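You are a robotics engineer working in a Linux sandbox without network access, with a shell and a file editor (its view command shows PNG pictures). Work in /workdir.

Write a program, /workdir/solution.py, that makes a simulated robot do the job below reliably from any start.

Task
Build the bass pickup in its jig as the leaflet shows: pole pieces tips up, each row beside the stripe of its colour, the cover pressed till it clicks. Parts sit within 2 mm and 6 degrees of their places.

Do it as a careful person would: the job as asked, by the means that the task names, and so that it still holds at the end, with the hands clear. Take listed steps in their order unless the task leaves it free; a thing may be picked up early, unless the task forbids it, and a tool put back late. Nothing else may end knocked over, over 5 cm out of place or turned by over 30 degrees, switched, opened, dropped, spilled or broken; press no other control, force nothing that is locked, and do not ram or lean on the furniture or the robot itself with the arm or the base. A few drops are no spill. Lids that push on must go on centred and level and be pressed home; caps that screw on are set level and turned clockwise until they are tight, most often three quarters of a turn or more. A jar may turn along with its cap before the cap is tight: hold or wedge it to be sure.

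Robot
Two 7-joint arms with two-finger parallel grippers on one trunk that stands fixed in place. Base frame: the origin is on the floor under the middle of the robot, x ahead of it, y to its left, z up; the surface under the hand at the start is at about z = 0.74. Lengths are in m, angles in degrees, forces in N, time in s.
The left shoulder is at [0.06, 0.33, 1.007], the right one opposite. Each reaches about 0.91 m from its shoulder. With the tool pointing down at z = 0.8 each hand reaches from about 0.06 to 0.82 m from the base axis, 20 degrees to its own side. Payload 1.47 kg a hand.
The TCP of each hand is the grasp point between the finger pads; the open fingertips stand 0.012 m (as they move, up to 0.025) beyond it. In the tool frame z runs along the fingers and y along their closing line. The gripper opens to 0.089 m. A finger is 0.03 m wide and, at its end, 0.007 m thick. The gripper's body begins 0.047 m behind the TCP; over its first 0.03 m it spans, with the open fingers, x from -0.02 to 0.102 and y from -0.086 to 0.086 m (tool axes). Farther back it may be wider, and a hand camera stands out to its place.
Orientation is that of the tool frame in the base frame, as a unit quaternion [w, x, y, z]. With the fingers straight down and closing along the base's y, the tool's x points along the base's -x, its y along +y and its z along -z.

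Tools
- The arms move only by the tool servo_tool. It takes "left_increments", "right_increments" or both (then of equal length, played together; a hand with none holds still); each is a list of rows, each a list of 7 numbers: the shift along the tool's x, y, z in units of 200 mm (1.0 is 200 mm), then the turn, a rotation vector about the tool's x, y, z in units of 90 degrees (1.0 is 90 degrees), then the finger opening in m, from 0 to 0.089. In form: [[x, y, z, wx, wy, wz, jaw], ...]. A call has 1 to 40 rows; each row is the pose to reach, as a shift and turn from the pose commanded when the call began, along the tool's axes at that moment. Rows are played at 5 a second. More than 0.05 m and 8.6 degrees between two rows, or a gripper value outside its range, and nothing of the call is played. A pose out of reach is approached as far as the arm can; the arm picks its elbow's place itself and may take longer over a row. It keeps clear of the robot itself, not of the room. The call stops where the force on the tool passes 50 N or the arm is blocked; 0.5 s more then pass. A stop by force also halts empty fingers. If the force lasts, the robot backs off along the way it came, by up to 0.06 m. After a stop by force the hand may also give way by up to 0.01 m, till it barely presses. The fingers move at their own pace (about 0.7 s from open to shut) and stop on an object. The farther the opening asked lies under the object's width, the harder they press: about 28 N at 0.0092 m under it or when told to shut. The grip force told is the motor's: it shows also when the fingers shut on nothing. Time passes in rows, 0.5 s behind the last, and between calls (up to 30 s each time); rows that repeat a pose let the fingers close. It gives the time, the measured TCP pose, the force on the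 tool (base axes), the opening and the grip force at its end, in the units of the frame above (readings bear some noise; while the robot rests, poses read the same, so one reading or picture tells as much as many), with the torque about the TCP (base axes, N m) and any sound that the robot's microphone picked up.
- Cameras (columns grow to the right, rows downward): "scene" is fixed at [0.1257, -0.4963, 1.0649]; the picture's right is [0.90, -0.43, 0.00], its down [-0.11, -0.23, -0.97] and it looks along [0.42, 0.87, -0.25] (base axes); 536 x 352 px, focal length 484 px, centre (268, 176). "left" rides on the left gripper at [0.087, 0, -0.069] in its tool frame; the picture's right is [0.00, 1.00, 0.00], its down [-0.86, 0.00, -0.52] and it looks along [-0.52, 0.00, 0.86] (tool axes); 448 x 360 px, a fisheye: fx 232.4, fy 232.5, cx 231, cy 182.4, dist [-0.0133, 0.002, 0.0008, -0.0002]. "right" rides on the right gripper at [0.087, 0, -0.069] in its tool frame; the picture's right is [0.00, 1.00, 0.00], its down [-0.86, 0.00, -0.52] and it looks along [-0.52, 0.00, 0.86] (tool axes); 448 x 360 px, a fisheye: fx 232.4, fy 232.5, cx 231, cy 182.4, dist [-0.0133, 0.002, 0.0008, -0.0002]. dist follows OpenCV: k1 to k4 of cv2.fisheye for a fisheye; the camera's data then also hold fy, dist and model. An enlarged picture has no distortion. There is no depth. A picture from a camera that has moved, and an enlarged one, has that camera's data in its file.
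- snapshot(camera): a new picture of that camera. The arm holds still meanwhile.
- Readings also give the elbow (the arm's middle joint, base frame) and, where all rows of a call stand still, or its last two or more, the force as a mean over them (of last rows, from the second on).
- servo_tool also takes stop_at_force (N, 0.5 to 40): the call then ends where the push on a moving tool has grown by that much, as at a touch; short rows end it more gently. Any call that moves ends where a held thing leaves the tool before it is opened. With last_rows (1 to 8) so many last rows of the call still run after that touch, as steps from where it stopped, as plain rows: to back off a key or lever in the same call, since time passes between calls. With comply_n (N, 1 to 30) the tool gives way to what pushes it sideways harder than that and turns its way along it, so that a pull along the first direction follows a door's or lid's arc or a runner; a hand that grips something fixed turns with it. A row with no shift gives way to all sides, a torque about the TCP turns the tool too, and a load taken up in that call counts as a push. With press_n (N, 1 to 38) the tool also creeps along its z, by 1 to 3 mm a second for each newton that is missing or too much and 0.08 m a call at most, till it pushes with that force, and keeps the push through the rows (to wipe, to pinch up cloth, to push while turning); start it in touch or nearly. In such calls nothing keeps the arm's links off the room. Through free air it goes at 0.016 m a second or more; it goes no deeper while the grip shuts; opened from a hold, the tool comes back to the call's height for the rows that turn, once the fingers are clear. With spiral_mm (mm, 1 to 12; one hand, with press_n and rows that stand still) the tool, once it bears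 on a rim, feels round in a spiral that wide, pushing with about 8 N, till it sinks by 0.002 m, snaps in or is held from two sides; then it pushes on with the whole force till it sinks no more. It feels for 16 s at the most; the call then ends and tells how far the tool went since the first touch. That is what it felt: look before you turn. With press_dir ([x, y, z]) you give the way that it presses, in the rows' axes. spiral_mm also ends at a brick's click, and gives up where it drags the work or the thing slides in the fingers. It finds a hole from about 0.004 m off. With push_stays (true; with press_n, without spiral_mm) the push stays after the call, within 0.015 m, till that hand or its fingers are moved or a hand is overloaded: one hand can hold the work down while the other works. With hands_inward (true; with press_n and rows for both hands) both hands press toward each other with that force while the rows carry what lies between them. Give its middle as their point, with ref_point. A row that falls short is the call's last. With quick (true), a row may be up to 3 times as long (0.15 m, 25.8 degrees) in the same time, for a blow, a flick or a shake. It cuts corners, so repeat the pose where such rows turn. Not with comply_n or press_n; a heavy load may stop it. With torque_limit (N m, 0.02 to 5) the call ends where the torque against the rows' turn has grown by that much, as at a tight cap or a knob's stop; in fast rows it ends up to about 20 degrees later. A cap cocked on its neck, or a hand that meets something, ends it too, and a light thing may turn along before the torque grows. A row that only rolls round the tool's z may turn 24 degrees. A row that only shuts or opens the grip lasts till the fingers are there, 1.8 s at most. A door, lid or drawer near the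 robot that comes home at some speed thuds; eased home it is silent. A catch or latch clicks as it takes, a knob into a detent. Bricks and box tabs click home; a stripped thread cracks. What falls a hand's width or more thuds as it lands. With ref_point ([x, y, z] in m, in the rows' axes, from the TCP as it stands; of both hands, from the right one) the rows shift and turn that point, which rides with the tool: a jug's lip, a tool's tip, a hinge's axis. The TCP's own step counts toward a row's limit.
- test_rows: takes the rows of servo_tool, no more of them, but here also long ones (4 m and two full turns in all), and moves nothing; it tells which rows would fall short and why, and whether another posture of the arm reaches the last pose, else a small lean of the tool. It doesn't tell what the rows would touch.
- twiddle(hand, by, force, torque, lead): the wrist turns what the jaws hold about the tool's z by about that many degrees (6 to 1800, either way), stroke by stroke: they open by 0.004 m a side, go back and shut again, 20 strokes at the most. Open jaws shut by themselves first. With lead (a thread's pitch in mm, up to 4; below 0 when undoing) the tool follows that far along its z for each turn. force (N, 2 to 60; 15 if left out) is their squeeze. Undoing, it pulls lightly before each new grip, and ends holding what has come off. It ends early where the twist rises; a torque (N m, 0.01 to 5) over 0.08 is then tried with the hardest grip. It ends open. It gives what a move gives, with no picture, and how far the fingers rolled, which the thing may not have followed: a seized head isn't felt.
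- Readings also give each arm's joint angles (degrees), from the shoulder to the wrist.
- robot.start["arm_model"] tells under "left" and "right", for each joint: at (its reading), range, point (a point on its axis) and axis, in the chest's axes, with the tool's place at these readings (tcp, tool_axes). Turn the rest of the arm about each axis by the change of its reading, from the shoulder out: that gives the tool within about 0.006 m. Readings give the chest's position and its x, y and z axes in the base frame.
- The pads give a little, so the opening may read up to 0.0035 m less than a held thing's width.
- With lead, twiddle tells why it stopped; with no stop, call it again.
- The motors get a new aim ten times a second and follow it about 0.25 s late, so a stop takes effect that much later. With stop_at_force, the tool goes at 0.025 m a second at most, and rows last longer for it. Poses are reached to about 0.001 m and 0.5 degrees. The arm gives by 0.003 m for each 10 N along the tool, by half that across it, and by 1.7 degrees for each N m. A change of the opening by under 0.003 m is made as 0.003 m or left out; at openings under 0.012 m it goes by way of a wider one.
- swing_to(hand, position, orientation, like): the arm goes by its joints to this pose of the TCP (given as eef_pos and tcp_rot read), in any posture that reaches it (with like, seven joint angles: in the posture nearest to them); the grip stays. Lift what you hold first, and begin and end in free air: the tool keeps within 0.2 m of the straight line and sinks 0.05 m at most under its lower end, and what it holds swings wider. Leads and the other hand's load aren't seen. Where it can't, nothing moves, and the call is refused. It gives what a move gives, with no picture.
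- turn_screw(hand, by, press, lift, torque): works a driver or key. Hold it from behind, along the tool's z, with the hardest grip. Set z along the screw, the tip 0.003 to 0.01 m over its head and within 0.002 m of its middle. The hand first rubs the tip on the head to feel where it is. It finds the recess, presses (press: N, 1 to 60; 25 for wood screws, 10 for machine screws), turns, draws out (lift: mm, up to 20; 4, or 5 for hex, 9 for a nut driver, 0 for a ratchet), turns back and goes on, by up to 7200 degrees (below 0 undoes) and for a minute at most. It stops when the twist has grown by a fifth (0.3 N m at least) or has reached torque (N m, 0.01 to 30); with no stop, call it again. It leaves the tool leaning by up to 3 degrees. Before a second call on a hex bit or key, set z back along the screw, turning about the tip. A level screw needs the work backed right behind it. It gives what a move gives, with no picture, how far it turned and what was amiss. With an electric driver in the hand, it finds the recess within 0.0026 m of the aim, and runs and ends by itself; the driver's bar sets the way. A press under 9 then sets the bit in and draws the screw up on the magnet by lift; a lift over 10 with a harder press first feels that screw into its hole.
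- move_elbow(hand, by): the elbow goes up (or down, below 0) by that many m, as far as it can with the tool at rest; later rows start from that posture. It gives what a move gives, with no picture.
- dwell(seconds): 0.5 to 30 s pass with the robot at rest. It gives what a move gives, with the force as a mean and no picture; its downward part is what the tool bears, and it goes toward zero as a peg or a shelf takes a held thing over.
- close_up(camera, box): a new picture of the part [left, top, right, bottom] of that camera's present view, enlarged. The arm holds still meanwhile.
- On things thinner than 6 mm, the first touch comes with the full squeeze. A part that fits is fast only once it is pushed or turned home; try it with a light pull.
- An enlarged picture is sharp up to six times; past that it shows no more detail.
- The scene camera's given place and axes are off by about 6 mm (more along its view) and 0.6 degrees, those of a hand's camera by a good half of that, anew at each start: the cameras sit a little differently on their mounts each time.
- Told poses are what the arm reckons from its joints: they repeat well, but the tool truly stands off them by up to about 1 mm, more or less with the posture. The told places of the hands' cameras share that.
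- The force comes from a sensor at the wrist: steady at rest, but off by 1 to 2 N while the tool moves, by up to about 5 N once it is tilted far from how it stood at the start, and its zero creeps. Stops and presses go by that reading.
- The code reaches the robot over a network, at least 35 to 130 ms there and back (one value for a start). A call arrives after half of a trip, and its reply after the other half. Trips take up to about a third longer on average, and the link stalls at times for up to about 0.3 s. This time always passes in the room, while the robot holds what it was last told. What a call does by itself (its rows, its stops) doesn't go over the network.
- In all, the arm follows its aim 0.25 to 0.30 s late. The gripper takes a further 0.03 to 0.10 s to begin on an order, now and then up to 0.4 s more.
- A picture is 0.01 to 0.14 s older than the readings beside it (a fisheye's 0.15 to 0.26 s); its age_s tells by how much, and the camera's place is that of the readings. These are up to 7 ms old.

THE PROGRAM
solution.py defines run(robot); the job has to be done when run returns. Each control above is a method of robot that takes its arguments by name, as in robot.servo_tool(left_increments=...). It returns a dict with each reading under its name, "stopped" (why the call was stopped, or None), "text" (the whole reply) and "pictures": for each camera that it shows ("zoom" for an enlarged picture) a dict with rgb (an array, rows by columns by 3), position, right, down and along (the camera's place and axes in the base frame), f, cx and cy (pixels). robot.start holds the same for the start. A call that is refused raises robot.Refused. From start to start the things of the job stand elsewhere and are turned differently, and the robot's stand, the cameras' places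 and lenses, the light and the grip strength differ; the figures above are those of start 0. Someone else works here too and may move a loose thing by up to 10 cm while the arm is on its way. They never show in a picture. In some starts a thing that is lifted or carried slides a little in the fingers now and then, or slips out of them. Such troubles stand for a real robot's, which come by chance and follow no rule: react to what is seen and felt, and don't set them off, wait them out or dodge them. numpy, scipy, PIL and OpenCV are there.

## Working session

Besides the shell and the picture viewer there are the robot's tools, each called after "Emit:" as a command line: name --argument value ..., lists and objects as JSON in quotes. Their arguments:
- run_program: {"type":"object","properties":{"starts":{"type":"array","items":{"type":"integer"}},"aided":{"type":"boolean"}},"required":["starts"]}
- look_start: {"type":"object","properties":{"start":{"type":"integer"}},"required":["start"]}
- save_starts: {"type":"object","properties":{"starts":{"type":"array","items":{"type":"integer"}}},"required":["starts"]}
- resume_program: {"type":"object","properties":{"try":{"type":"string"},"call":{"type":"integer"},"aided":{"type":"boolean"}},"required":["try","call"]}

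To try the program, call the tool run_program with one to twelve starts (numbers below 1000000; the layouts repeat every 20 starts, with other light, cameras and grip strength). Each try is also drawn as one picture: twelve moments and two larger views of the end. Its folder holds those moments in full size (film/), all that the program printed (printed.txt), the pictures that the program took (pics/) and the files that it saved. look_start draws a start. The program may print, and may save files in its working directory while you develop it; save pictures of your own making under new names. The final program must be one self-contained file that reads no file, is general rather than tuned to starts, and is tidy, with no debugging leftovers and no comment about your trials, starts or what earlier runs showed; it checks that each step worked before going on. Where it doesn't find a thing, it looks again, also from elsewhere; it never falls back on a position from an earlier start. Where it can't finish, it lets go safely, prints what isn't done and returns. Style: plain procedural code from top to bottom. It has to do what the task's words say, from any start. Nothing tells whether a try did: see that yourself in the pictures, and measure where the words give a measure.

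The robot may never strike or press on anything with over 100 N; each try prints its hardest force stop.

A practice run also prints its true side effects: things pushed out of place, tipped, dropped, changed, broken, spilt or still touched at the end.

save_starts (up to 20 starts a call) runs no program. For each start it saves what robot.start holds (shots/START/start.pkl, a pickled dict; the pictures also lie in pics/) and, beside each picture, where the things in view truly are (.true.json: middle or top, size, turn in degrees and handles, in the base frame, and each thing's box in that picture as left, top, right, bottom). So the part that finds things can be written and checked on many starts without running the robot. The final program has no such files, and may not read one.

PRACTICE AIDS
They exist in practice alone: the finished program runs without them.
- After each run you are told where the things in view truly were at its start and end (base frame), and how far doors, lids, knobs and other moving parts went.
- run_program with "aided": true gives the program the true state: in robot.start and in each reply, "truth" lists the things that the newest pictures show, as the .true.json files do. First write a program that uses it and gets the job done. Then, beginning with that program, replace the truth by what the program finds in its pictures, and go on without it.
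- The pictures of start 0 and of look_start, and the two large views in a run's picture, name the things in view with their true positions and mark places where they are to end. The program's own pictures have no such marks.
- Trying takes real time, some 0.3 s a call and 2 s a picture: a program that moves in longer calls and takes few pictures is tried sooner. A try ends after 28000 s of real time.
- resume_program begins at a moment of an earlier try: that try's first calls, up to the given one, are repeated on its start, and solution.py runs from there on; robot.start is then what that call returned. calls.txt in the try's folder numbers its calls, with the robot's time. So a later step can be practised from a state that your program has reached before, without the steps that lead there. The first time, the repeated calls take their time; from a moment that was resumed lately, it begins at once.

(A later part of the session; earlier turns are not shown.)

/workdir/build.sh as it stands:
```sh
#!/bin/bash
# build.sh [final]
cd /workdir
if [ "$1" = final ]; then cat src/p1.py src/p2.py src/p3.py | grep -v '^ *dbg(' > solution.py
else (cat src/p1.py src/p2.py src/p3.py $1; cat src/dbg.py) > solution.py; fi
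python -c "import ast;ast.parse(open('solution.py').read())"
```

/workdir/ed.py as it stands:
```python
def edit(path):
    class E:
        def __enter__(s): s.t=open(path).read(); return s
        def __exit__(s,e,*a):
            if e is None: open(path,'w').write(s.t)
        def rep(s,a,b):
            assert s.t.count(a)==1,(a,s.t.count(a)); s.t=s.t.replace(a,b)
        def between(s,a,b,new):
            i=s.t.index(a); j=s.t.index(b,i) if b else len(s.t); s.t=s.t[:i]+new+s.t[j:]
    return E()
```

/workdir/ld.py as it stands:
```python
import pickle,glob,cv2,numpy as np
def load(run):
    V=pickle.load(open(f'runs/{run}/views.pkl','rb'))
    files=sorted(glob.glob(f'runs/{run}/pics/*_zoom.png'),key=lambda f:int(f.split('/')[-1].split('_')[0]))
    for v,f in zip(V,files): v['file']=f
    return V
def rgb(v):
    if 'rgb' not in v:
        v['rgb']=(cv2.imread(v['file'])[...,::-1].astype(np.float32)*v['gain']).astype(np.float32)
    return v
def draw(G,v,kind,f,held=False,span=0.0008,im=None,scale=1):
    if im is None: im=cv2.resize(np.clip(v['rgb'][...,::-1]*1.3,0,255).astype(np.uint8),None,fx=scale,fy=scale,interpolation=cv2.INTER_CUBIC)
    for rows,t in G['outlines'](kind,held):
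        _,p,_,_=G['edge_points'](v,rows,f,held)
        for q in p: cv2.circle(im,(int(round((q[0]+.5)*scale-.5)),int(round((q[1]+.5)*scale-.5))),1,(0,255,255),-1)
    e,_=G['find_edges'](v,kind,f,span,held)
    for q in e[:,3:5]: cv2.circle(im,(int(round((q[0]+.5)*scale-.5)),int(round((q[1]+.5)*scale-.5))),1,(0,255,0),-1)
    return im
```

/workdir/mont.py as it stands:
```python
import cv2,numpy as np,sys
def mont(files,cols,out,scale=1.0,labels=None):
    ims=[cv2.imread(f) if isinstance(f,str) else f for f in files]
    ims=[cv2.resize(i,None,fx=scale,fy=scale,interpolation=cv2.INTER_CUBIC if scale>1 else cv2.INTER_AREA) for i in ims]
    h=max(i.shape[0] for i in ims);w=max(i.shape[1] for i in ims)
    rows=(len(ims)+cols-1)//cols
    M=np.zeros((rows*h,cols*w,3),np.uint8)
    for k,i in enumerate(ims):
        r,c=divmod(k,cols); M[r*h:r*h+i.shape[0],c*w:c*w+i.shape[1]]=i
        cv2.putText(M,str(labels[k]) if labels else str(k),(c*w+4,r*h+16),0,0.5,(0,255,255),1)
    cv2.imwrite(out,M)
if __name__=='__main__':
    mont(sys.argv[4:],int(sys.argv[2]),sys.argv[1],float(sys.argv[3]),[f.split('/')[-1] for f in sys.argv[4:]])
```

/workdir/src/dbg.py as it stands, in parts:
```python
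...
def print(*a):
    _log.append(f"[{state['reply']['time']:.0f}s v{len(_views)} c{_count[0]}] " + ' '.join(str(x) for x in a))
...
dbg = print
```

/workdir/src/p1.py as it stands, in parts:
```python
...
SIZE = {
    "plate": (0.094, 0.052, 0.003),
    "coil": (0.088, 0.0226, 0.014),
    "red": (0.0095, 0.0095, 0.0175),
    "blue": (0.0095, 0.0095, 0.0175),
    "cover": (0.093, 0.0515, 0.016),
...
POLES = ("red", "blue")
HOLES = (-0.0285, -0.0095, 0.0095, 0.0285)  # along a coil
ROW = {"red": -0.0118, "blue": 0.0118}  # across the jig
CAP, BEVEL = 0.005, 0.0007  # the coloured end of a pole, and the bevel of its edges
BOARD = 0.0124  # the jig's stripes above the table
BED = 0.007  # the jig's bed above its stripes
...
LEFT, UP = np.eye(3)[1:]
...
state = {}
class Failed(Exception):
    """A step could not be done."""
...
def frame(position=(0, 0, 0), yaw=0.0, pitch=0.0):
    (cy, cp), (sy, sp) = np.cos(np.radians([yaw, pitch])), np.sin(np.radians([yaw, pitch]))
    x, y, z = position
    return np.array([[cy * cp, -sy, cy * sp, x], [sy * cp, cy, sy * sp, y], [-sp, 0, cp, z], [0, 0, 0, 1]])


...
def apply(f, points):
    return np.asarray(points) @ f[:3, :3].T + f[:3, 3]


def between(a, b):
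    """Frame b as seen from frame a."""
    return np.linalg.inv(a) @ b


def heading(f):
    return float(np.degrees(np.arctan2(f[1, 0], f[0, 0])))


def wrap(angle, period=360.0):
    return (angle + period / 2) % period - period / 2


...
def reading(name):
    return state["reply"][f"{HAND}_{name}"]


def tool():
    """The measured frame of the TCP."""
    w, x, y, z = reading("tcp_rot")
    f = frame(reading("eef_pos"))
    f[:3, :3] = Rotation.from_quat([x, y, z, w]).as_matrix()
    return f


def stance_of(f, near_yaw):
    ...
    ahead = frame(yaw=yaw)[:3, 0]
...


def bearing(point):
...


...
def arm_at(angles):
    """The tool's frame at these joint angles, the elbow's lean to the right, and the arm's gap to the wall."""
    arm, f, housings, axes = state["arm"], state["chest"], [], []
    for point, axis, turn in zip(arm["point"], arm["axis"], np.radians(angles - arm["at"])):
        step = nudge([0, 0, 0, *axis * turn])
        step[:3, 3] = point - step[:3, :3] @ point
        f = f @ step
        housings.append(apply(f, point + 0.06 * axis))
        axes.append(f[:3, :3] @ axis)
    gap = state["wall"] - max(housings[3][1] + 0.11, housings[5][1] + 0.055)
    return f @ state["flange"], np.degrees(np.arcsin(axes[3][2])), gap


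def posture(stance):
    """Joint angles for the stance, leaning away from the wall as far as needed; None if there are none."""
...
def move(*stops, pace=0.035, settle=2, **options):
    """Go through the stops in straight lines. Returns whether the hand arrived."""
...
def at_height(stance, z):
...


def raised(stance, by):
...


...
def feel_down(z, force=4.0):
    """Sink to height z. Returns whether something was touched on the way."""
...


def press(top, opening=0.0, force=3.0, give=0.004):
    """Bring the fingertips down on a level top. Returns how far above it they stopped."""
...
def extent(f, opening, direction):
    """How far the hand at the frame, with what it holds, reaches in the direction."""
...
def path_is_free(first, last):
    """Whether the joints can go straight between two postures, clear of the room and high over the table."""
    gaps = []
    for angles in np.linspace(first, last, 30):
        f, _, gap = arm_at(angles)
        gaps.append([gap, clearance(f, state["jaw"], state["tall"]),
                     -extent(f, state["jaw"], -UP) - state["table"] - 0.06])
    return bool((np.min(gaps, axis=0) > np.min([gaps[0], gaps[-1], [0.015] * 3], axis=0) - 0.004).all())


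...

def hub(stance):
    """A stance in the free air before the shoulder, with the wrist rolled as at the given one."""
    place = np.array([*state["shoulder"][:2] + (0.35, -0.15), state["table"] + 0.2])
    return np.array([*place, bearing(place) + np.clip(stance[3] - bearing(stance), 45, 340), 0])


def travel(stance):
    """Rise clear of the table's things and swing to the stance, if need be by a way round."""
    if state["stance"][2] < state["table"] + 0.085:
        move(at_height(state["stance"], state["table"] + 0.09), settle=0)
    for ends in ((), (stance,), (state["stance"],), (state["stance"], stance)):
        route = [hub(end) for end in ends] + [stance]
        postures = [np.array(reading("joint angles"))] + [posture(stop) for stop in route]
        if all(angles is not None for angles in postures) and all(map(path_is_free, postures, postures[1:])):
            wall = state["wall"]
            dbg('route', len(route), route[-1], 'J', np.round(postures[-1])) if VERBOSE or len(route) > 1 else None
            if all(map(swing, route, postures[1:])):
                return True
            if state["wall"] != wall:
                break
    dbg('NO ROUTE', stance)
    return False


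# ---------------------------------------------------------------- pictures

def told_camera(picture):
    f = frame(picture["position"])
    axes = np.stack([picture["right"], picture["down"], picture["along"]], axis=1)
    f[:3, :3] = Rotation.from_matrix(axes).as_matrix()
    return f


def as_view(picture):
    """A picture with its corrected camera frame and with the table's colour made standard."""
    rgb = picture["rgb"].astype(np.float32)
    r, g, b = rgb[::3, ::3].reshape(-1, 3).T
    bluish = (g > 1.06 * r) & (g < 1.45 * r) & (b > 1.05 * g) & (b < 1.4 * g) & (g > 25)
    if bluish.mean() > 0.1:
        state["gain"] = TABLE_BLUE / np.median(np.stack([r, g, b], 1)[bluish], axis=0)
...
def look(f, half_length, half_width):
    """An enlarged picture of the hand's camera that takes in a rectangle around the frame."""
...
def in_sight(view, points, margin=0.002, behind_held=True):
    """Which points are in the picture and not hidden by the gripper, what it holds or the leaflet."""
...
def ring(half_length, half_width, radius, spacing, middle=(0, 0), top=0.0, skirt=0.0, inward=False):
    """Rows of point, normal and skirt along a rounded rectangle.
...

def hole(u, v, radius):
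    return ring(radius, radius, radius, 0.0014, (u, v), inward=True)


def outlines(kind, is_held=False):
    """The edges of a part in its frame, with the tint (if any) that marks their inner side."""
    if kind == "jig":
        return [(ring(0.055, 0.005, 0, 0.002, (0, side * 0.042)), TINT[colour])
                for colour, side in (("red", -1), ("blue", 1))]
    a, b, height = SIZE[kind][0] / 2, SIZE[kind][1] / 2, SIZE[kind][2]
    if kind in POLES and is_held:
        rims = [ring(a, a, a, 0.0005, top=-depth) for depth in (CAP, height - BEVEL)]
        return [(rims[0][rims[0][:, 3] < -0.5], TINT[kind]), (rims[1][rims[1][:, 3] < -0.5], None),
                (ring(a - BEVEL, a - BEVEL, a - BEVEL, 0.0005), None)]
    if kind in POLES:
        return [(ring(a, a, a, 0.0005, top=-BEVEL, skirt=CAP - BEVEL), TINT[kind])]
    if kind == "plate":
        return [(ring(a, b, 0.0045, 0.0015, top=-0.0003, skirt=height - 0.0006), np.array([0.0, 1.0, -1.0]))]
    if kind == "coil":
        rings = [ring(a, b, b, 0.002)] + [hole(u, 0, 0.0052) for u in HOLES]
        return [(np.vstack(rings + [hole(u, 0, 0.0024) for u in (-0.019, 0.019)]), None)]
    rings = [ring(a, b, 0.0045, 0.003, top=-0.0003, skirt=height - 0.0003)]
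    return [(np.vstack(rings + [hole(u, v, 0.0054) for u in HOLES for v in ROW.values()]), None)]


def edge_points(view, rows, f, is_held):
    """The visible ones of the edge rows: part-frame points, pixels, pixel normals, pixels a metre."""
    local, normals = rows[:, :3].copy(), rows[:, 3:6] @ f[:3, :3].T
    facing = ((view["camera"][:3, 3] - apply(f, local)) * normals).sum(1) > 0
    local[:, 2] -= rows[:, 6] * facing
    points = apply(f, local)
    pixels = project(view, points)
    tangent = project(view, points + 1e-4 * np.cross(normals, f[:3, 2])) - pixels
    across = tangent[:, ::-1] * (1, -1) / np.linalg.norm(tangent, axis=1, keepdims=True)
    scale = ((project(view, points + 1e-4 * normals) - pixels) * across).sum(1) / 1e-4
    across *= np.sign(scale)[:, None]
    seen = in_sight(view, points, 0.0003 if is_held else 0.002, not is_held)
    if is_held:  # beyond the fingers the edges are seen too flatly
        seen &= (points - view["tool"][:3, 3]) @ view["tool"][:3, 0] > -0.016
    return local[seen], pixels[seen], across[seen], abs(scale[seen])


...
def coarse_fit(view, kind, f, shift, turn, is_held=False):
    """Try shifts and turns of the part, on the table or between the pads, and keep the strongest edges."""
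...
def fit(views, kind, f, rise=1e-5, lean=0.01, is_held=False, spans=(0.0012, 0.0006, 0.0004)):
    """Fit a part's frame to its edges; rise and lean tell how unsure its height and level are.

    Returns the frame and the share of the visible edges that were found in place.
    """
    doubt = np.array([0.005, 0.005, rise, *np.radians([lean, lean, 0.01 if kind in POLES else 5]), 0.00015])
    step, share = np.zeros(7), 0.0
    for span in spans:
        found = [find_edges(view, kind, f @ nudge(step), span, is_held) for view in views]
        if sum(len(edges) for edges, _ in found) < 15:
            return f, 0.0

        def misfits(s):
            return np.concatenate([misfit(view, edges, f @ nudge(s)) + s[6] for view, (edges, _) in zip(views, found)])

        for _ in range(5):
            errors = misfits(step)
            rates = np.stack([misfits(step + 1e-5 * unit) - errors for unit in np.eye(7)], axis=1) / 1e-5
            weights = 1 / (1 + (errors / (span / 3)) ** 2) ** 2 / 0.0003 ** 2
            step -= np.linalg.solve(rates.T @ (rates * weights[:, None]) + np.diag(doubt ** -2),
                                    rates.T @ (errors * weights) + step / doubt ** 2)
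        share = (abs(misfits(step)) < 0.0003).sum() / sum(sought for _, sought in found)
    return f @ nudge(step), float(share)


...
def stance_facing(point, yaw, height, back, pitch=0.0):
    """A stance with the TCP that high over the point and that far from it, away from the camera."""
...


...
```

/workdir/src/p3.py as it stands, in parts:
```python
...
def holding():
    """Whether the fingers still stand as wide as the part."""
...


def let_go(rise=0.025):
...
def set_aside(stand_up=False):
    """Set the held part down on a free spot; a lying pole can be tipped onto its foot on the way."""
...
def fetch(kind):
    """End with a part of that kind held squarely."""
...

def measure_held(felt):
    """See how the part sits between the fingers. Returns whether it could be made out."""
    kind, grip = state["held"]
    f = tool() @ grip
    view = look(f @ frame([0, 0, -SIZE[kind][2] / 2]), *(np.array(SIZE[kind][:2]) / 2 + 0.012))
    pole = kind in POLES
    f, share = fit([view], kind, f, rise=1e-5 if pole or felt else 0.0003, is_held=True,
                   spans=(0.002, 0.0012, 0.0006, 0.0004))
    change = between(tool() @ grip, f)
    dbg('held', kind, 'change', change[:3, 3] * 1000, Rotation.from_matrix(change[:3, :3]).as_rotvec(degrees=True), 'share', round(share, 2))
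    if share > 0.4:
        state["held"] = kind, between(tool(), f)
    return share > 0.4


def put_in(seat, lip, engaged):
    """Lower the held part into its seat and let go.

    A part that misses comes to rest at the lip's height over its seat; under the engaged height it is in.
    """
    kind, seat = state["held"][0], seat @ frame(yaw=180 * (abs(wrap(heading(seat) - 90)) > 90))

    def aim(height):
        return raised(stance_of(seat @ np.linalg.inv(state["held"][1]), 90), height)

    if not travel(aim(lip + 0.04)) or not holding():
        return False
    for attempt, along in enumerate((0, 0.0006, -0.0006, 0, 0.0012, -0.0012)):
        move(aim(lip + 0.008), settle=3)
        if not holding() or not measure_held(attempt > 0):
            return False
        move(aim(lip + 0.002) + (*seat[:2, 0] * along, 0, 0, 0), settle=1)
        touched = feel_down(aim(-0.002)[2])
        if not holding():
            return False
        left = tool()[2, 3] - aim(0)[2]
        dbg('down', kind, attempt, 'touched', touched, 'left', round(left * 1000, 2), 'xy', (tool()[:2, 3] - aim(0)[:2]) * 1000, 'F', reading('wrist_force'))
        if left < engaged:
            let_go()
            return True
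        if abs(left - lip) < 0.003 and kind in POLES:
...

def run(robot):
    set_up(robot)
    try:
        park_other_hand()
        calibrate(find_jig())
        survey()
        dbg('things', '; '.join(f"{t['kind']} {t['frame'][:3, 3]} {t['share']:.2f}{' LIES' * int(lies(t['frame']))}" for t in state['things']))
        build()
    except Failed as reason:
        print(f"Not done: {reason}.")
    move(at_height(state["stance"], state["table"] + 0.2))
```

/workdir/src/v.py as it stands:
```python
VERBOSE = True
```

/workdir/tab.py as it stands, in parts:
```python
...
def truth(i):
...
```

View /workdir/tmp/m.png

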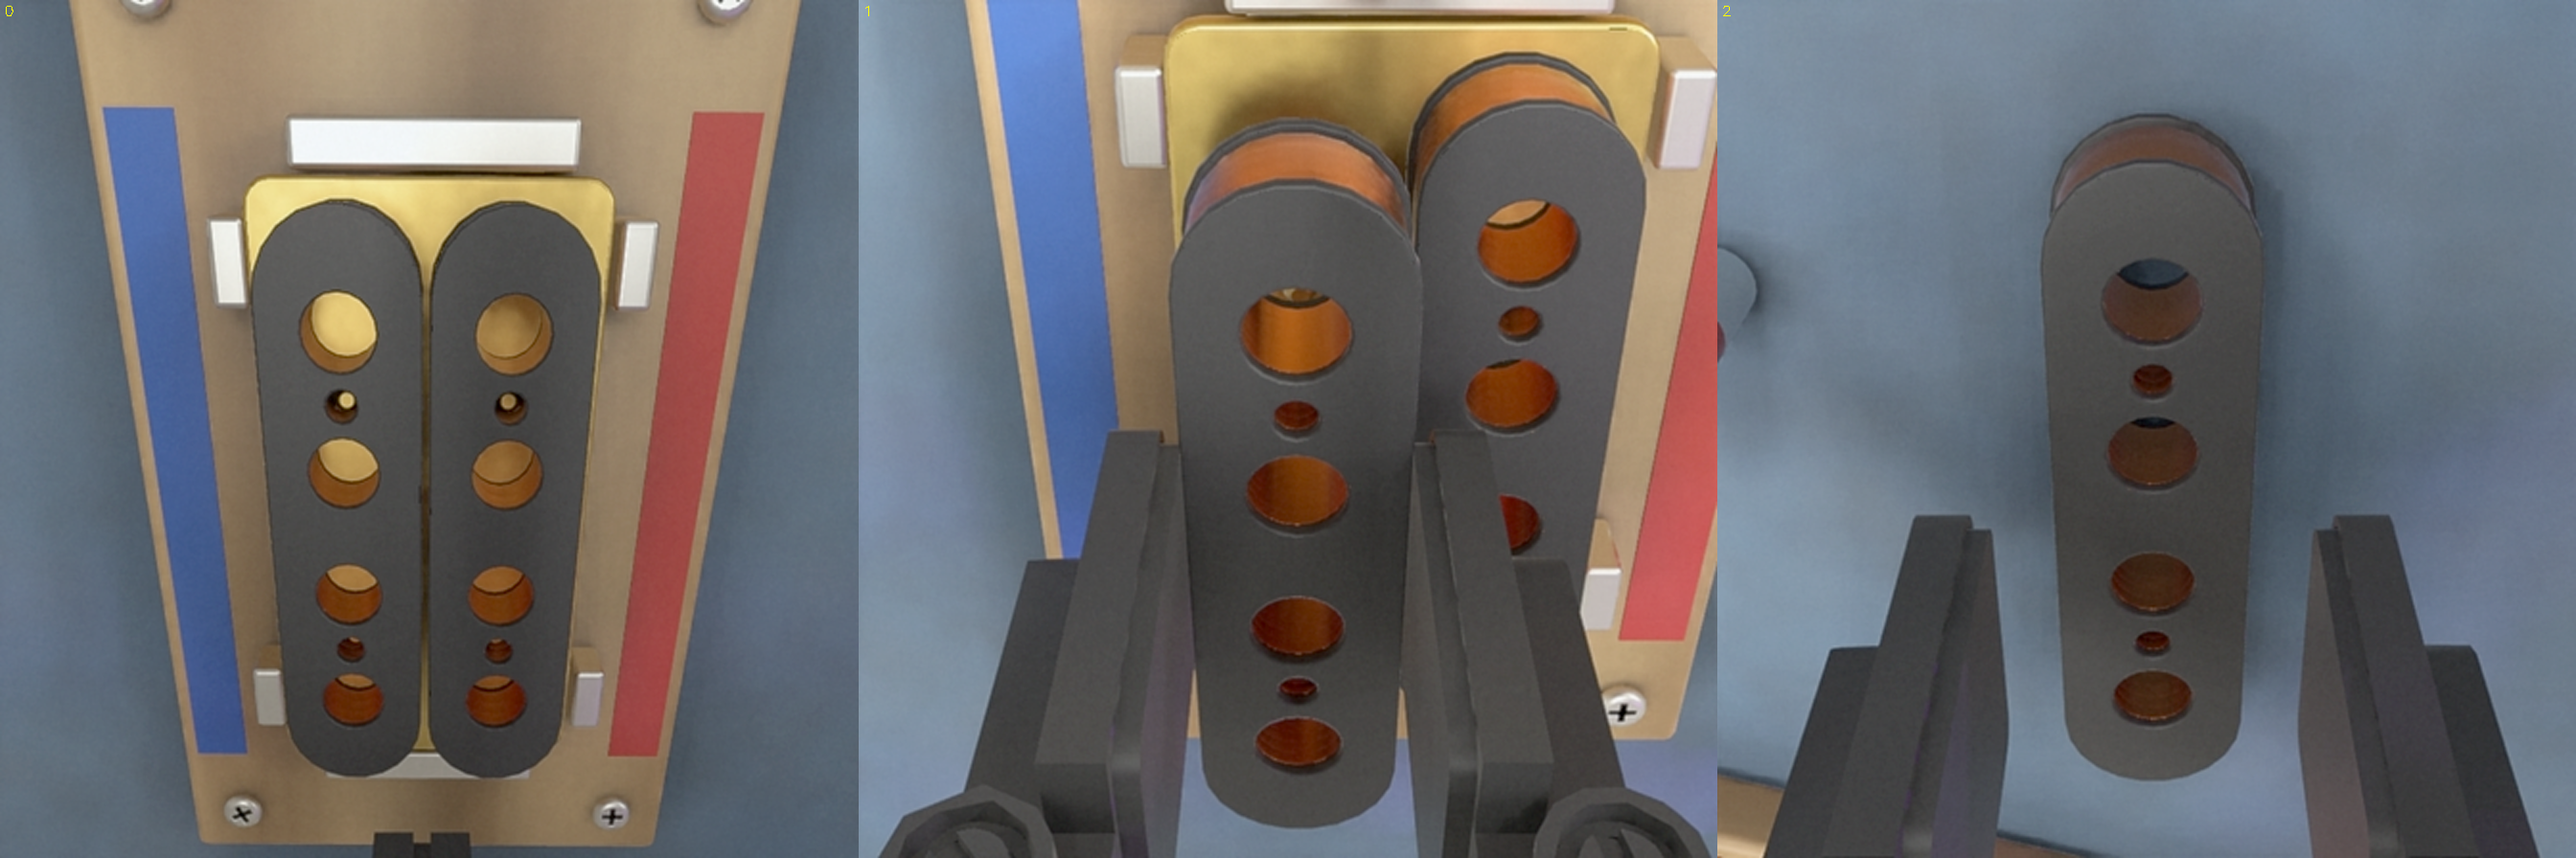

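```bash
cd /workdir && python - <<'E'
from tab import *
seen=set()
for t in truth(3)+truth(1):
    k=(t['name'],t.get('tilt'))
    if k not in seen: seen.add(k); print({a:b for a,b in t.items() if a!='box'})
E
cat > t_coil.py <<'E'
import sys
exec(open('src/p1.py').read())
from ld import *
from mont import mont
np.set_printoptions(precision=2, suppress=True, linewidth=200)
V=load('019_start3'); S=pickle.load(open('runs/019_start3/state.pkl','rb')); state['leaflet']=None; state['held']=None
base=outlines
T=S['table']
cases=[([22],S['built']['red']),([26],S['built']['red']),([26],S['built']['blue']),([19],frame([0.4158,0.4102,T+0.014],61)),([20],frame([0.4158,0.4102,T+0.014],61)),([19,20],frame([0.4158,0.4102,T+0.014],61)),([23],frame([0.4517,0.1587,T+0.014],20)),([24],frame([0.4517,0.1587,T+0.014],20)),([23,24],frame([0.4517,0.1587,T+0.014],20))]
for sk in (0,0.0008,0.0012,0.0016):
  for R in (0.0052,):
    def outlines(kind,is_held=False):
        a,b=0.044,0.0113
        rings=[ring(a,b,b,0.002,skirt=sk)]+[ring(R,R,R,0.0014,(u,0),skirt=sk,inward=True) for u in HOLES]+[ring(.0024,.0024,.0024,0.0014,(u,0),skirt=sk,inward=True) for u in (-0.019,0.019)]
        return [(np.vstack(rings),None)]
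    out=[]
    for ns,f in cases:
        vs=[rgb(V[n]) for n in ns]
        g,s=fit(vs,'coil',f,rise=0.002,spans=(0.002,0.0012,0.0006,0.0004))
        z=(g[2,3]-T)*1000; z-= (22.4 if z>25 else 0)
        out.append(f"{z:5.2f}/{s:.2f}")
    print(sk,R,' '.join(out))
E
python t_coil.py
```

```text
{'name': 'brass base plate', 'centre': [0.619, 0.348, 0.757], 'size': [0.094, 0.052, 0.011], 'yaw': -119.0, 'tilt': 0, 'foot_top_z': [0.752, 0.763]}
{'name': 'pickup coil', 'centre': [0.415, 0.409, 0.747], 'size': [0.088, 0.023, 0.014], 'yaw': -119.0, 'tilt': 0, 'foot_top_z': [0.74, 0.754]}
{'name': 'red-tipped pole piece', 'centre': [0.446, 0.104, 0.749], 'size': [0.01, 0.01, 0.018], 'yaw': -7.0, 'tilt': 0, 'foot_top_z': [0.74, 0.757]}
{'name': 'blue-tipped pole piece', 'centre': [0.48, 0.015, 0.754], 'size': [0.01, 0.01, 0.018], 'yaw': -90.0, 'tilt': 0, 'foot_top_z': [0.745, 0.762]}
{'name': 'eight-hole pickup cover', 'centre': [0.648, -0.007, 0.748], 'size': [0.093, 0.051, 0.016], 'yaw': -60.0, 'tilt': 0, 'foot_top_z': [0.74, 0.756]}
{'name': 'magnet block', 'centre': [0.498, 0.0, 0.745], 'size': [0.12, 0.072, 0.011], 'yaw': -90.0, 'tilt': 0, 'foot_top_z': [0.74, 0.751]}
{'name': 'white power lead', 'centre': [0.466, -0.21, 0.742], 'corners': [[0.399, -0.19, 0.742], [0.397, -0.232, 0.742], [0.556, -0.234, 0.745], [0.556, -0.186, 0.745]], 'top_z': 0.745}
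{'name': 'white power plug', 'centre': [0.577, -0.186, 0.745], 'size': [0.011, 0.011, 0.046], 'yaw': 90.0, 'tilt': 90, 'foot_top_z': [0.74, 0.751]}
{'name': 'blue-tipped pole piece', 'centre': [0.452, -0.036, 0.745], 'size': [0.01, 0.01, 0.018], 'yaw': -92.0, 'tilt': 90, 'foot_top_z': [0.739, 0.75]}
0 0.0052 11.99/0.76 13.07/0.85 13.04/0.92 13.49/0.69 13.18/0.89 12.97/0.73 12.71/0.79 12.69/0.92 13.45/0.63
0.0008 0.0052 12.73/0.89 12.89/0.86 13.11/0.88 13.89/0.76 14.37/0.82 13.55/0.73 13.36/0.74 13.93/0.83 14.17/0.66
0.0012 0.0052 13.04/0.93 13.09/0.89 13.18/0.90 13.98/0.76 14.83/0.81 13.99/0.71 13.44/0.76 14.49/0.80 14.53/0.64
0.0016 0.0052 13.22/0.93 12.98/0.93 13.25/0.92 14.21/0.75 15.36/0.76 14.47/0.72 13.57/0.74 12.63/0.82 13.97/0.72
```

```bash
cd /workdir && python - <<'E'
from ed import edit
with edit('src/p1.py') as e:
    e.between('def hole(u, v, radius):','def outlines','''def hole(u, v, radius, skirt):
    return ring(radius, radius, radius, 0.0014, (u, v), skirt=skirt, inward=True)


''')
    e.rep('''        rings = [ring(a, b, b, 0.002)] + [hole(u, 0, 0.0052) for u in HOLES]
        return [(np.vstack(rings + [hole(u, 0, 0.0024) for u in (-0.019, 0.019)]), None)]''','''        rings = [ring(a, b, b, 0.002, skirt=FLANGE)] + [hole(u, 0, 0.0052, FLANGE) for u in HOLES]
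        return [(np.vstack(rings + [hole(u, 0, 0.0024, FLANGE) for u in (-0.019, 0.019)]), None)]''')
    e.rep('hole(u, v, 0.0054)','hole(u, v, 0.0054, 0)')
    e.rep('BOARD = 0.0124','FLANGE = 0.0013  # the dark top of a coil\nBOARD = 0.0124')
E
cat > t_coil.py <<'E'
import sys
exec(open('src/p1.py').read())
from ld import *
from mont import mont
np.set_printoptions(precision=2, suppress=True, linewidth=200)
V=load('019_start3'); S=pickle.load(open('runs/019_start3/state.pkl','rb')); state['leaflet']=None; state['held']=None
T=S['table']; ims=[]
for dz in (0,0.00055):
  B={}
  for c in POLES:
    f=S['built'][c].copy(); f[2,3]=T+0.0364+dz
    B[c],s=fit([rgb(V[26])],'coil',f,spans=(0.0012,0.0006,0.0004)); print(c,between(S['jig'],B[c])[:3,3]*1000,round(heading(B[c]),2),s)
  for n,v in enumerate(V):
    if n>26 and v['caller'][1]=='inspect':
        g,s=fit([rgb(v)],'coil',B['red'],spans=(0.0012,0.0006,0.0004)); print(n,'inspect',between(B['red'],g)[:3,3]*1000,round(heading(g)-heading(B['red']),2),round(s,2))
    if not v['held'] or v['held'][0] not in POLES: continue
    v=rgb(v); k=v['held'][0]
    u=min(HOLES,key=lambda u:np.linalg.norm(apply(B[k],[u,0,0])[:2]-v['tool'][:2,3]))
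    g,s=fit([v],'coil',B[k],spans=(0.0012,0.0006,0.0004))
    print(n,k,u,(apply(between(B[k],g),[u,0,0])-[u,0,0])*1000,round(heading(g)-heading(B[k]),2),round(s,2))
    if dz: ims.append(draw(globals(),v,'coil',g,False,0.0004))
mont(ims[:8],4,'tmp/m.png',0.9)
E
python t_coil.py
```

```text
red [  0.43 -11.19  24.  ] -89.84 0.7727272727272727
blue [ 0.64 12.39 24.  ] -90.14 0.8363636363636363
29 red -0.0285 [-0.66  0.04  0.  ] 0.23 0.96
30 inspect [-0.54 -0.28 -0.  ] -1.34 0.83
33 red -0.0095 [-0. -0.  0.] 0.0 0.0
34 inspect [-0.59  0.16 -0.  ] -0.32 0.74
37 red 0.0095 [-0.56  0.53  0.  ] -0.06 0.79
38 inspect [-0.65  0.19 -0.  ] -0.28 0.68
44 red 0.0285 [-0.  0. -0.] 0.0 0.0
45 red 0.0285 [-0.  0. -0.] 0.0 0.0
46 inspect [-0.2  -0.05 -0.  ] 0.07 0.74
49 blue -0.0285 [-0.59  0.04 -0.  ] -0.05 0.83
52 blue -0.0285 [-0.42  0.14 -0.  ] 0.02 0.81
55 blue -0.0285 [-0.6   0.28  0.  ] -0.11 0.88
56 blue -0.0285 [-0.47  0.19 -0.  ] -0.76 0.74
59 blue -0.0285 [-0.5   0.17 -0.  ] -0.77 0.78
60 blue -0.0285 [-0.54  0.07 -0.  ] -0.82 0.74
red [  0.31 -11.32  24.55] -90.12 0.7136363636363636
blue [ 0.46 12.39 24.55] -89.83 0.7727272727272727
29 red -0.0285 [-0.2   0.03 -0.  ] 0.5 0.74
30 inspect [-0.25 -0.03 -0.  ] -1.21 0.78
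33 red -0.0095 [ 0. -0. -0.] 0.0 0.0
34 inspect [-0.32  0.35 -0.  ] -0.04 0.64
37 red 0.0095 [-0.09  0.71 -0.  ] 0.21 0.59
38 inspect [-0.39  0.37 -0.  ] 0.03 0.63
44 red 0.0285 [-0.  0. -0.] 0.0 0.0
45 red 0.0285 [-0.  0. -0.] 0.0 0.0
46 inspect [-0.02  0.13 -0.  ] 0.34 0.7
49 blue -0.0285 [-0.06  0.18 -0.  ] -0.33 0.78
52 blue -0.0285 [ 0.1   0.29 -0.  ] -0.23 0.74
55 blue -0.0285 [-0.07  0.43 -0.  ] -0.4 0.75
56 blue -0.0285 [ 0.06  0.34 -0.  ] -1.02 0.7
59 blue -0.0285 [ 0.04  0.31 -0.  ] -1.02 0.7
60 blue -0.0285 [ 0.    0.22 -0.  ] -1.04 0.74
```

View /workdir/tmp/m.png

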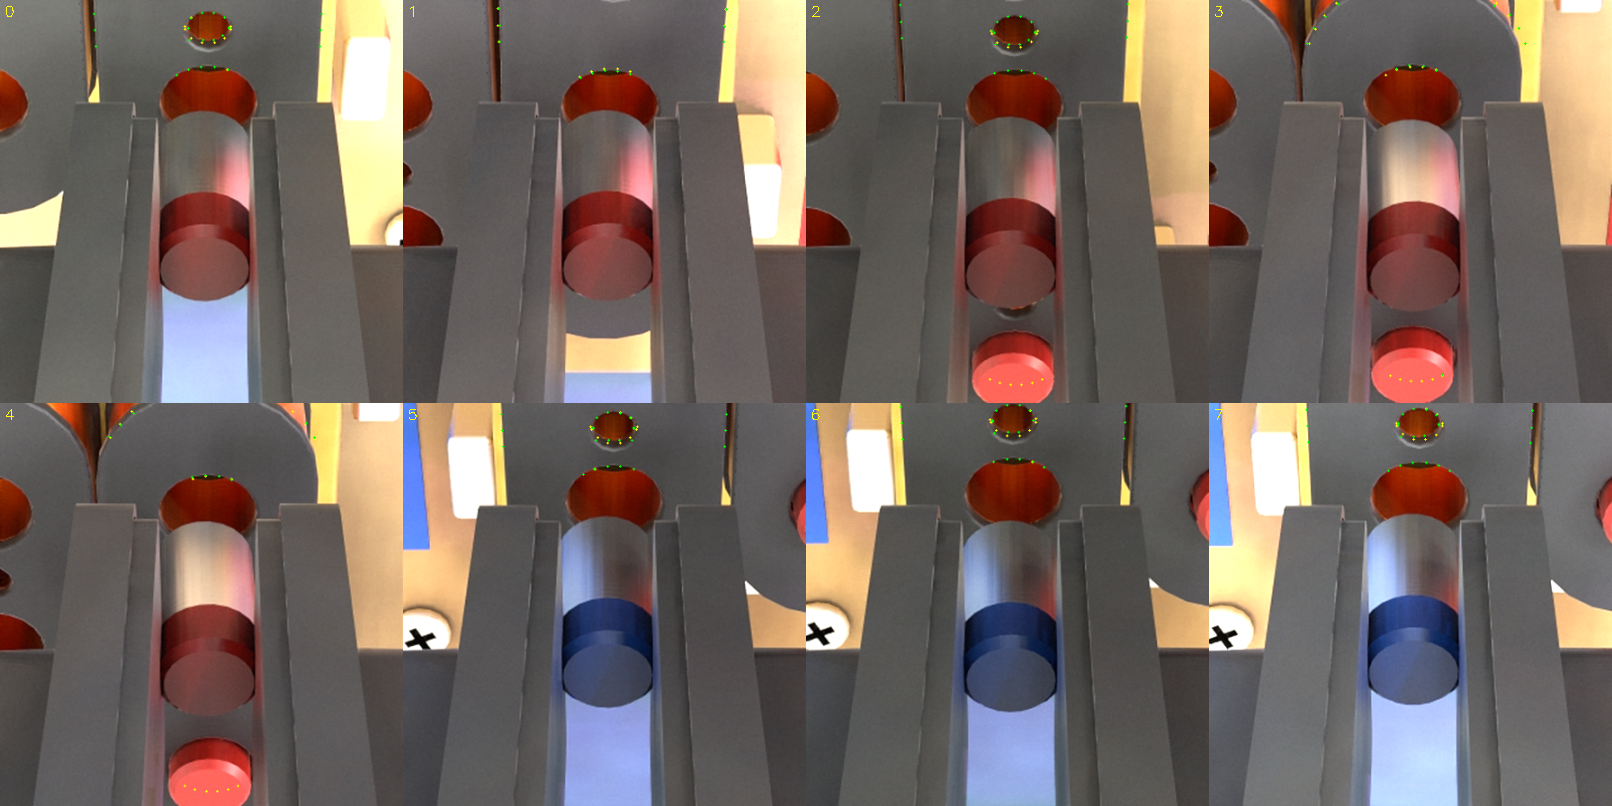

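```bash
cd /workdir && python - <<'E'
from ed import edit
with edit('src/p1.py') as e:
    e.rep('housings[3][1] + 0.11','housings[3][1] + 0.085')
    e.rep('''    a, b, height = SIZE[kind][0] / 2''','''    if kind == "hole":
        return [(ring(0.0052, 0.0052, 0.0052, 0.0005, skirt=FLANGE, inward=True), None)]
    a, b, height = SIZE[kind][0] / 2''')
    e.rep('''    seen = in_sight(view, points, 0.0003 if is_held else 0.002, not is_held)''','''    seen = in_sight(view, points, 0.0003 if is_held else 0.0015, not is_held)''')
    e.rep('''0.01 if kind in POLES else 5]''','''0.01 if kind in (*POLES, "hole") else 5]''')
    e.rep('''                     -extent(f, state["jaw"], -UP) - state["table"] - 0.06])''','''                     -extent(f, state["jaw"], -UP) - state["table"] - 0.038])''')
    e.between('def hub(stance):','# ---------------------------------------------------------------- pictures','''def hub(stance):
    """A stance in the free air before the shoulder, with the wrist rolled as at the given one."""
    place = np.array([*state["shoulder"][:2] + (0.37, -0.15), max(stance[2], state["table"] + 0.12)])
    return np.array([*place, bearing(place) + np.clip(stance[3] - bearing(stance), 45, 340), 0])


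def plan(route):
    """A posture for each stance of the route, with a free path to it; None if there is none."""
    postures = [np.array(reading("joint angles"))]
    for stance in route:
        angles = posture(stance)
        if angles is None:
            return None
        turned_over = np.array([wrap(angles[0] + 180), -angles[1], wrap(angles[2] + 180), *angles[3:]])
        choices = [angles] + [turned_over] * int(abs(turned_over[[0, 2]]).max() < 160)
        postures.append(next((choice for choice in choices if path_is_free(postures[-1], choice)), None))
        if postures[-1] is None:
            return None
    return postures[1:]


def travel(stance):
    """Rise clear of the table's things and swing to the stance, if need be by a way round."""
    if state["stance"][2] < state["table"] + 0.085:
        move(at_height(state["stance"], state["table"] + 0.09), settle=0)
    start, wall = state["stance"], state["wall"]
    halfway = raised((start + stance) / 2, 0.01)
    for stops in ([], [halfway], [hub(stance)], [hub(start)], [hub(start), hub(stance)]):
        postures = plan(stops + [stance])
        dbg('route', len(stops) + 1, stance, 'J', np.round(postures[-1])) if postures and (VERBOSE or stops) else None
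        if postures and all(map(swing, stops + [stance], postures)):
            return True
        if state["wall"] != wall:
            break
    dbg('NO ROUTE', stance)
    return False


''')
with edit('src/p3.py') as e:
    e.between('def measure_held(felt):','def run(robot):','''def measure_held(felt):
    """See how the part sits between the fingers. Returns the view, or None if the part can't be made out."""
    kind, grip = state["held"]
    f, height, pole = tool() @ grip, SIZE[kind][2], kind in POLES
    view = look(f @ frame([0, 0, -height]), *(np.array(SIZE[kind][:2]) / 2 + 0.014))
    spans = (0.0008, 0.0005, 0.0003) if pole else (0.002, 0.0012, 0.0006, 0.0004)
    f, share = fit([view], kind, f, rise=0.0001 if felt else 0.0005, lean=2 if pole else 0.01, is_held=True, spans=spans)
    if share < 0.75:
        for reach, turn in ((0.003, 4), (0.008, 16)):
            guess = coarse_fit(view, kind, tool() @ grip, reach, turn, is_held=True)
            f, share = max((f, share), fit([view], kind, guess, rise=0.003, lean=3, is_held=True, spans=spans),
                           key=lambda result: result[1])
    change = between(tool() @ grip, f)
    dbg('held', kind, 'change', change[:3, 3] * 1000, Rotation.from_matrix(change[:3, :3]).as_rotvec(degrees=True), 'share', round(share, 2))
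    if share < 0.5:
        return None
    pitch = -np.degrees(np.arcsin(f[2, 0]))
    foot = frame(apply(f, [0, 0, -height]), heading(f), pitch * (abs(pitch) > 2))
    state["held"] = kind, between(tool(), foot @ frame([0, 0, height]))
    return view


def put_in(seat, lip, engaged):
    """Lower the held part into its seat and let go.

    A part that misses comes to rest at the lip's height over its seat; under the engaged height it is in.
    """
    kind, seat = state["held"][0], seat @ frame(yaw=180 * (abs(wrap(heading(seat) - 90)) > 90))

    def aim(height):
        return raised(stance_of(seat @ np.linalg.inv(state["held"][1]), 90), height)

    if not travel(aim(lip + 0.04)) or not holding():
        return False
    for attempt, along in enumerate((0, 0, 0.0006, -0.0006, 0, 0.0012, -0.0012)):
        move(aim(lip + 0.012), settle=3)
        view = holding() and measure_held(attempt > 0)
        if not view:
            return False
        if kind in POLES:
            to_mouth = frame([0, 0, lip - SIZE[kind][2]])
            mouth, share = fit([view], "hole", seat @ to_mouth)
            dbg('hole', between(seat @ to_mouth, mouth)[:2, 3] * 1000, round(share, 2))
            seat = mouth @ np.linalg.inv(to_mouth) if share > 0.6 else seat
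        move(aim(lip + 0.002) + (*seat[:2, 0] * along, 0, 0, 0), settle=1)
        touched = feel_down(aim(-0.002)[2])
        if not holding():
            return False
        left = tool()[2, 3] - aim(0)[2]
        dbg('down', kind, attempt, 'touched', touched, 'left', round(left * 1000, 2), 'xy', (tool()[:2, 3] - aim(0)[:2]) * 1000, 'F', reading('wrist_force'))
        if left < engaged:
            let_go()
            return True
        if abs(left - lip) < 0.003 and kind in POLES:
            state["held"] = kind, state["held"][1] @ frame([0, 0, lip - left])
    return False


def inspect(kind, seat):
    """Look at the jig from above. Returns the frame of the part if it is seen at its seat, else None."""
    move(stance_facing(state["jig"][:3, 3], 90 + wrap(heading(seat) - 90, 180), 0.085, 0.04), settle=3)
    view = look(state["jig"] @ frame([0, 0, 0.02]), 0.06, 0.05)
    f, share = fit([view], kind, seat, spans=(0.002, 0.0012, 0.0006, 0.0004))
    off = between(seat, f)
    dbg('inspect', kind, off[:3, 3] * 1000, round(heading(off), 2), 'share', round(share, 2))
    return frame(f[:3, 3], heading(f)) if share > 0.4 else None


def install(kind, seat, lip, engaged):
    for _ in range(4):
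        fetch(kind)
        if put_in(seat, lip, engaged):
            return
        if holding():
            set_aside()
    raise Failed(f"the {kind} part would not go in")


def build():
    built = state["built"]
    seat = state["jig"] @ frame([0, 0, BED + SIZE["plate"][2]])
    install("plate", seat, 0.002, 0.0015)
    proud = press(seat)
    dbg('plate felt', proud * 1000)
    built["plate"] = inspect("plate", seat @ frame([0, 0, proud]))
    for colour in POLES:
        seat = built["plate"] @ frame([0, ROW[colour], SIZE["coil"][2]])
        install("coil", seat, 0.008, 0.006)
        proud = press(seat, force=8)
        dbg('coil felt', proud * 1000)
        built[colour] = inspect("coil", seat @ frame([0, 0, proud]))
    for colour, u in product(POLES, HOLES):
        seat = built[colour] @ frame([u, 0, SIZE[colour][2] - SIZE["coil"][2]])
        install(colour, seat, 0.014, 0.009)
        inspect(colour, seat)
    seat = built["plate"] @ frame([0, 0, SIZE["cover"][2]])
    install("cover", seat, 0.014, 0.003)
    dbg('cover felt', press(seat, 0.037, force=4) * 1000)
    inspect("cover", seat)
    dbg('cover felt', press(seat, 0.037, force=35) * 1000, press(seat, 0.037, force=4) * 1000)
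    inspect("cover", seat)


''')
E
./build.sh src/v.py
```

```text
(no output)
```

Emit:
run_program --starts '[0,2]'

```text
start 0: the program ran to its end; ended at 378 s after 340 calls; force stops 0; side effects: none; picture: runs/020_start0/film.png
truly, at the start (base frame, m): brass base plate middle [0.514, 0.484, 0.757], turned -110.0 degrees; pickup coil middle [0.689, 0.319, 0.747], turned -158.0 degrees; pickup coil middle [0.441, 0.296, 0.747], turned 8.0 degrees; red-tipped pole piece middle [0.436, 0.248, 0.749], turned -13.0 degrees; blue-tipped pole piece middle [0.419, 0.119, 0.749], turned 104.0 degrees; blue-tipped pole piece middle [0.556, 0.087, 0.749], turned 44.0 degrees; red-tipped pole piece middle [0.608, -0.04, 0.749], turned 18.0 degrees; blue-tipped pole piece middle [0.491, 0.195, 0.749], turned 21.0 degrees; red-tipped pole piece middle [0.655, 0.172, 0.749], turned 6.0 degrees; red-tipped pole piece middle [0.431, 0.084, 0.749], turned -140.0 degrees; blue-tipped pole piece middle [0.469, 0.004, 0.749], turned -143.0 degrees; eight-hole pickup cover middle [0.667, 0.084, 0.748], turned 157.0 degrees; magnet block middle [0.498, 0.1, 0.745], turned -90.0 degrees; white power plug middle [0.577, -0.086, 0.745], turned 90.0 degrees; white power lead middle [0.466, -0.11, 0.742]; white power plug middle [0.577, -0.134, 0.745], turned 90.0 degrees
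truly, at the end (base frame, m): brass base plate middle [0.577, 0.27, 0.765], turned -90.0 degrees; pickup coil middle [0.565, 0.27, 0.77], turned 90.0 degrees; pickup coil middle [0.589, 0.271, 0.77], turned -90.0 degrees; red-tipped pole piece middle [0.565, 0.261, 0.772], turned -11.0 degrees; blue-tipped pole piece middle [0.589, 0.299, 0.772], turned 101.0 degrees; blue-tipped pole piece middle [0.589, 0.242, 0.772], turned 43.0 degrees; red-tipped pole piece middle [0.566, 0.299, 0.772], turned 10.0 degrees; blue-tipped pole piece middle [0.589, 0.261, 0.772], turned 19.0 degrees; red-tipped pole piece middle [0.565, 0.242, 0.772], turned -145.0 degrees; blue-tipped pole piece middle [0.589, 0.28, 0.772], turned -146.0 degrees; eight-hole pickup cover middle [0.667, 0.084, 0.748], turned 157.0 degrees; magnet block middle [0.498, 0.1, 0.745], turned -90.0 degrees; white power plug middle [0.577, -0.086, 0.745], turned 90.0 degrees; white power plug middle [0.577, -0.134, 0.745], turned 90.0 degrees; white power lead middle [0.466, -0.11, 0.742]; pickup leaflet middle [0.88, 0.302, 0.873], turned -91.0 degrees

start 2: the program ran to its end; ended at 184 s after 163 calls; force stops 0; side effects: none; picture: runs/020_start2/film.png
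truly, at the start (base frame, m): brass base plate middle [0.582, 0.337, 0.757], turned -69.0 degrees; pickup coil middle [0.443, 0.299, 0.747], turned -20.0 degrees; pickup coil middle [0.345, 0.311, 0.747], turned -108.0 degrees; red-tipped pole piece middle [0.398, 0.136, 0.749], turned 124.0 degrees; blue-tipped pole piece middle [0.358, 0.182, 0.749], turned 115.0 degrees; blue-tipped pole piece middle [0.447, 0.106, 0.749], turned 30.0 degrees; red-tipped pole piece middle [0.43, -0.045, 0.754], turned -90.0 degrees; blue-tipped pole piece middle [0.419, 0.18, 0.749], turned -156.0 degrees; red-tipped pole piece middle [0.62, 0.135, 0.749], turned 1.0 degrees; red-tipped pole piece middle [0.555, 0.003, 0.749], turned -121.0 degrees; blue-tipped pole piece middle [0.563, -0.083, 0.749], turned 64.0 degrees; eight-hole pickup cover middle [0.62, 0.019, 0.748], turned -89.0 degrees; magnet block middle [0.448, 0.0, 0.745], turned -90.0 degrees; white power lead middle [0.416, -0.21, 0.742]; white power plug middle [0.527, -0.186, 0.745], turned 90.0 degrees; white power plug middle [0.527, -0.234, 0.745], turned 90.0 degrees
truly, at the end (base frame, m): brass base plate middle [0.528, 0.17, 0.765], turned -90.0 degrees; pickup coil middle [0.443, 0.299, 0.747], turned -20.0 degrees; pickup coil middle [0.517, 0.17, 0.77], turned -90.0 degrees; red-tipped pole piece middle [0.398, 0.136, 0.749], turned 124.0 degrees; blue-tipped pole piece middle [0.358, 0.182, 0.749], turned 115.0 degrees; blue-tipped pole piece middle [0.447, 0.106, 0.749], turned 30.0 degrees; red-tipped pole piece middle [0.43, -0.045, 0.754], turned -90.0 degrees; blue-tipped pole piece middle [0.419, 0.18, 0.749], turned -156.0 degrees; red-tipped pole piece middle [0.62, 0.135, 0.749],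 turned 1.0 degrees; red-tipped pole piece middle [0.555, 0.003, 0.749], turned -121.0 degrees; blue-tipped pole piece middle [0.563, -0.083, 0.749], turned 64.0 degrees; eight-hole pickup cover middle [0.62, 0.019, 0.748], turned -89.0 degrees; small cork block middle [0.582, 0.337, 0.746], turned -69.0 degrees; yellow patch lead middle [0.406, -0.32, 0.743]; yellow patch plug middle [0.517, -0.344, 0.747], turned 90.0 degrees; yellow patch plug middle [0.517, -0.296, 0.747], turned 90.0 degrees
```

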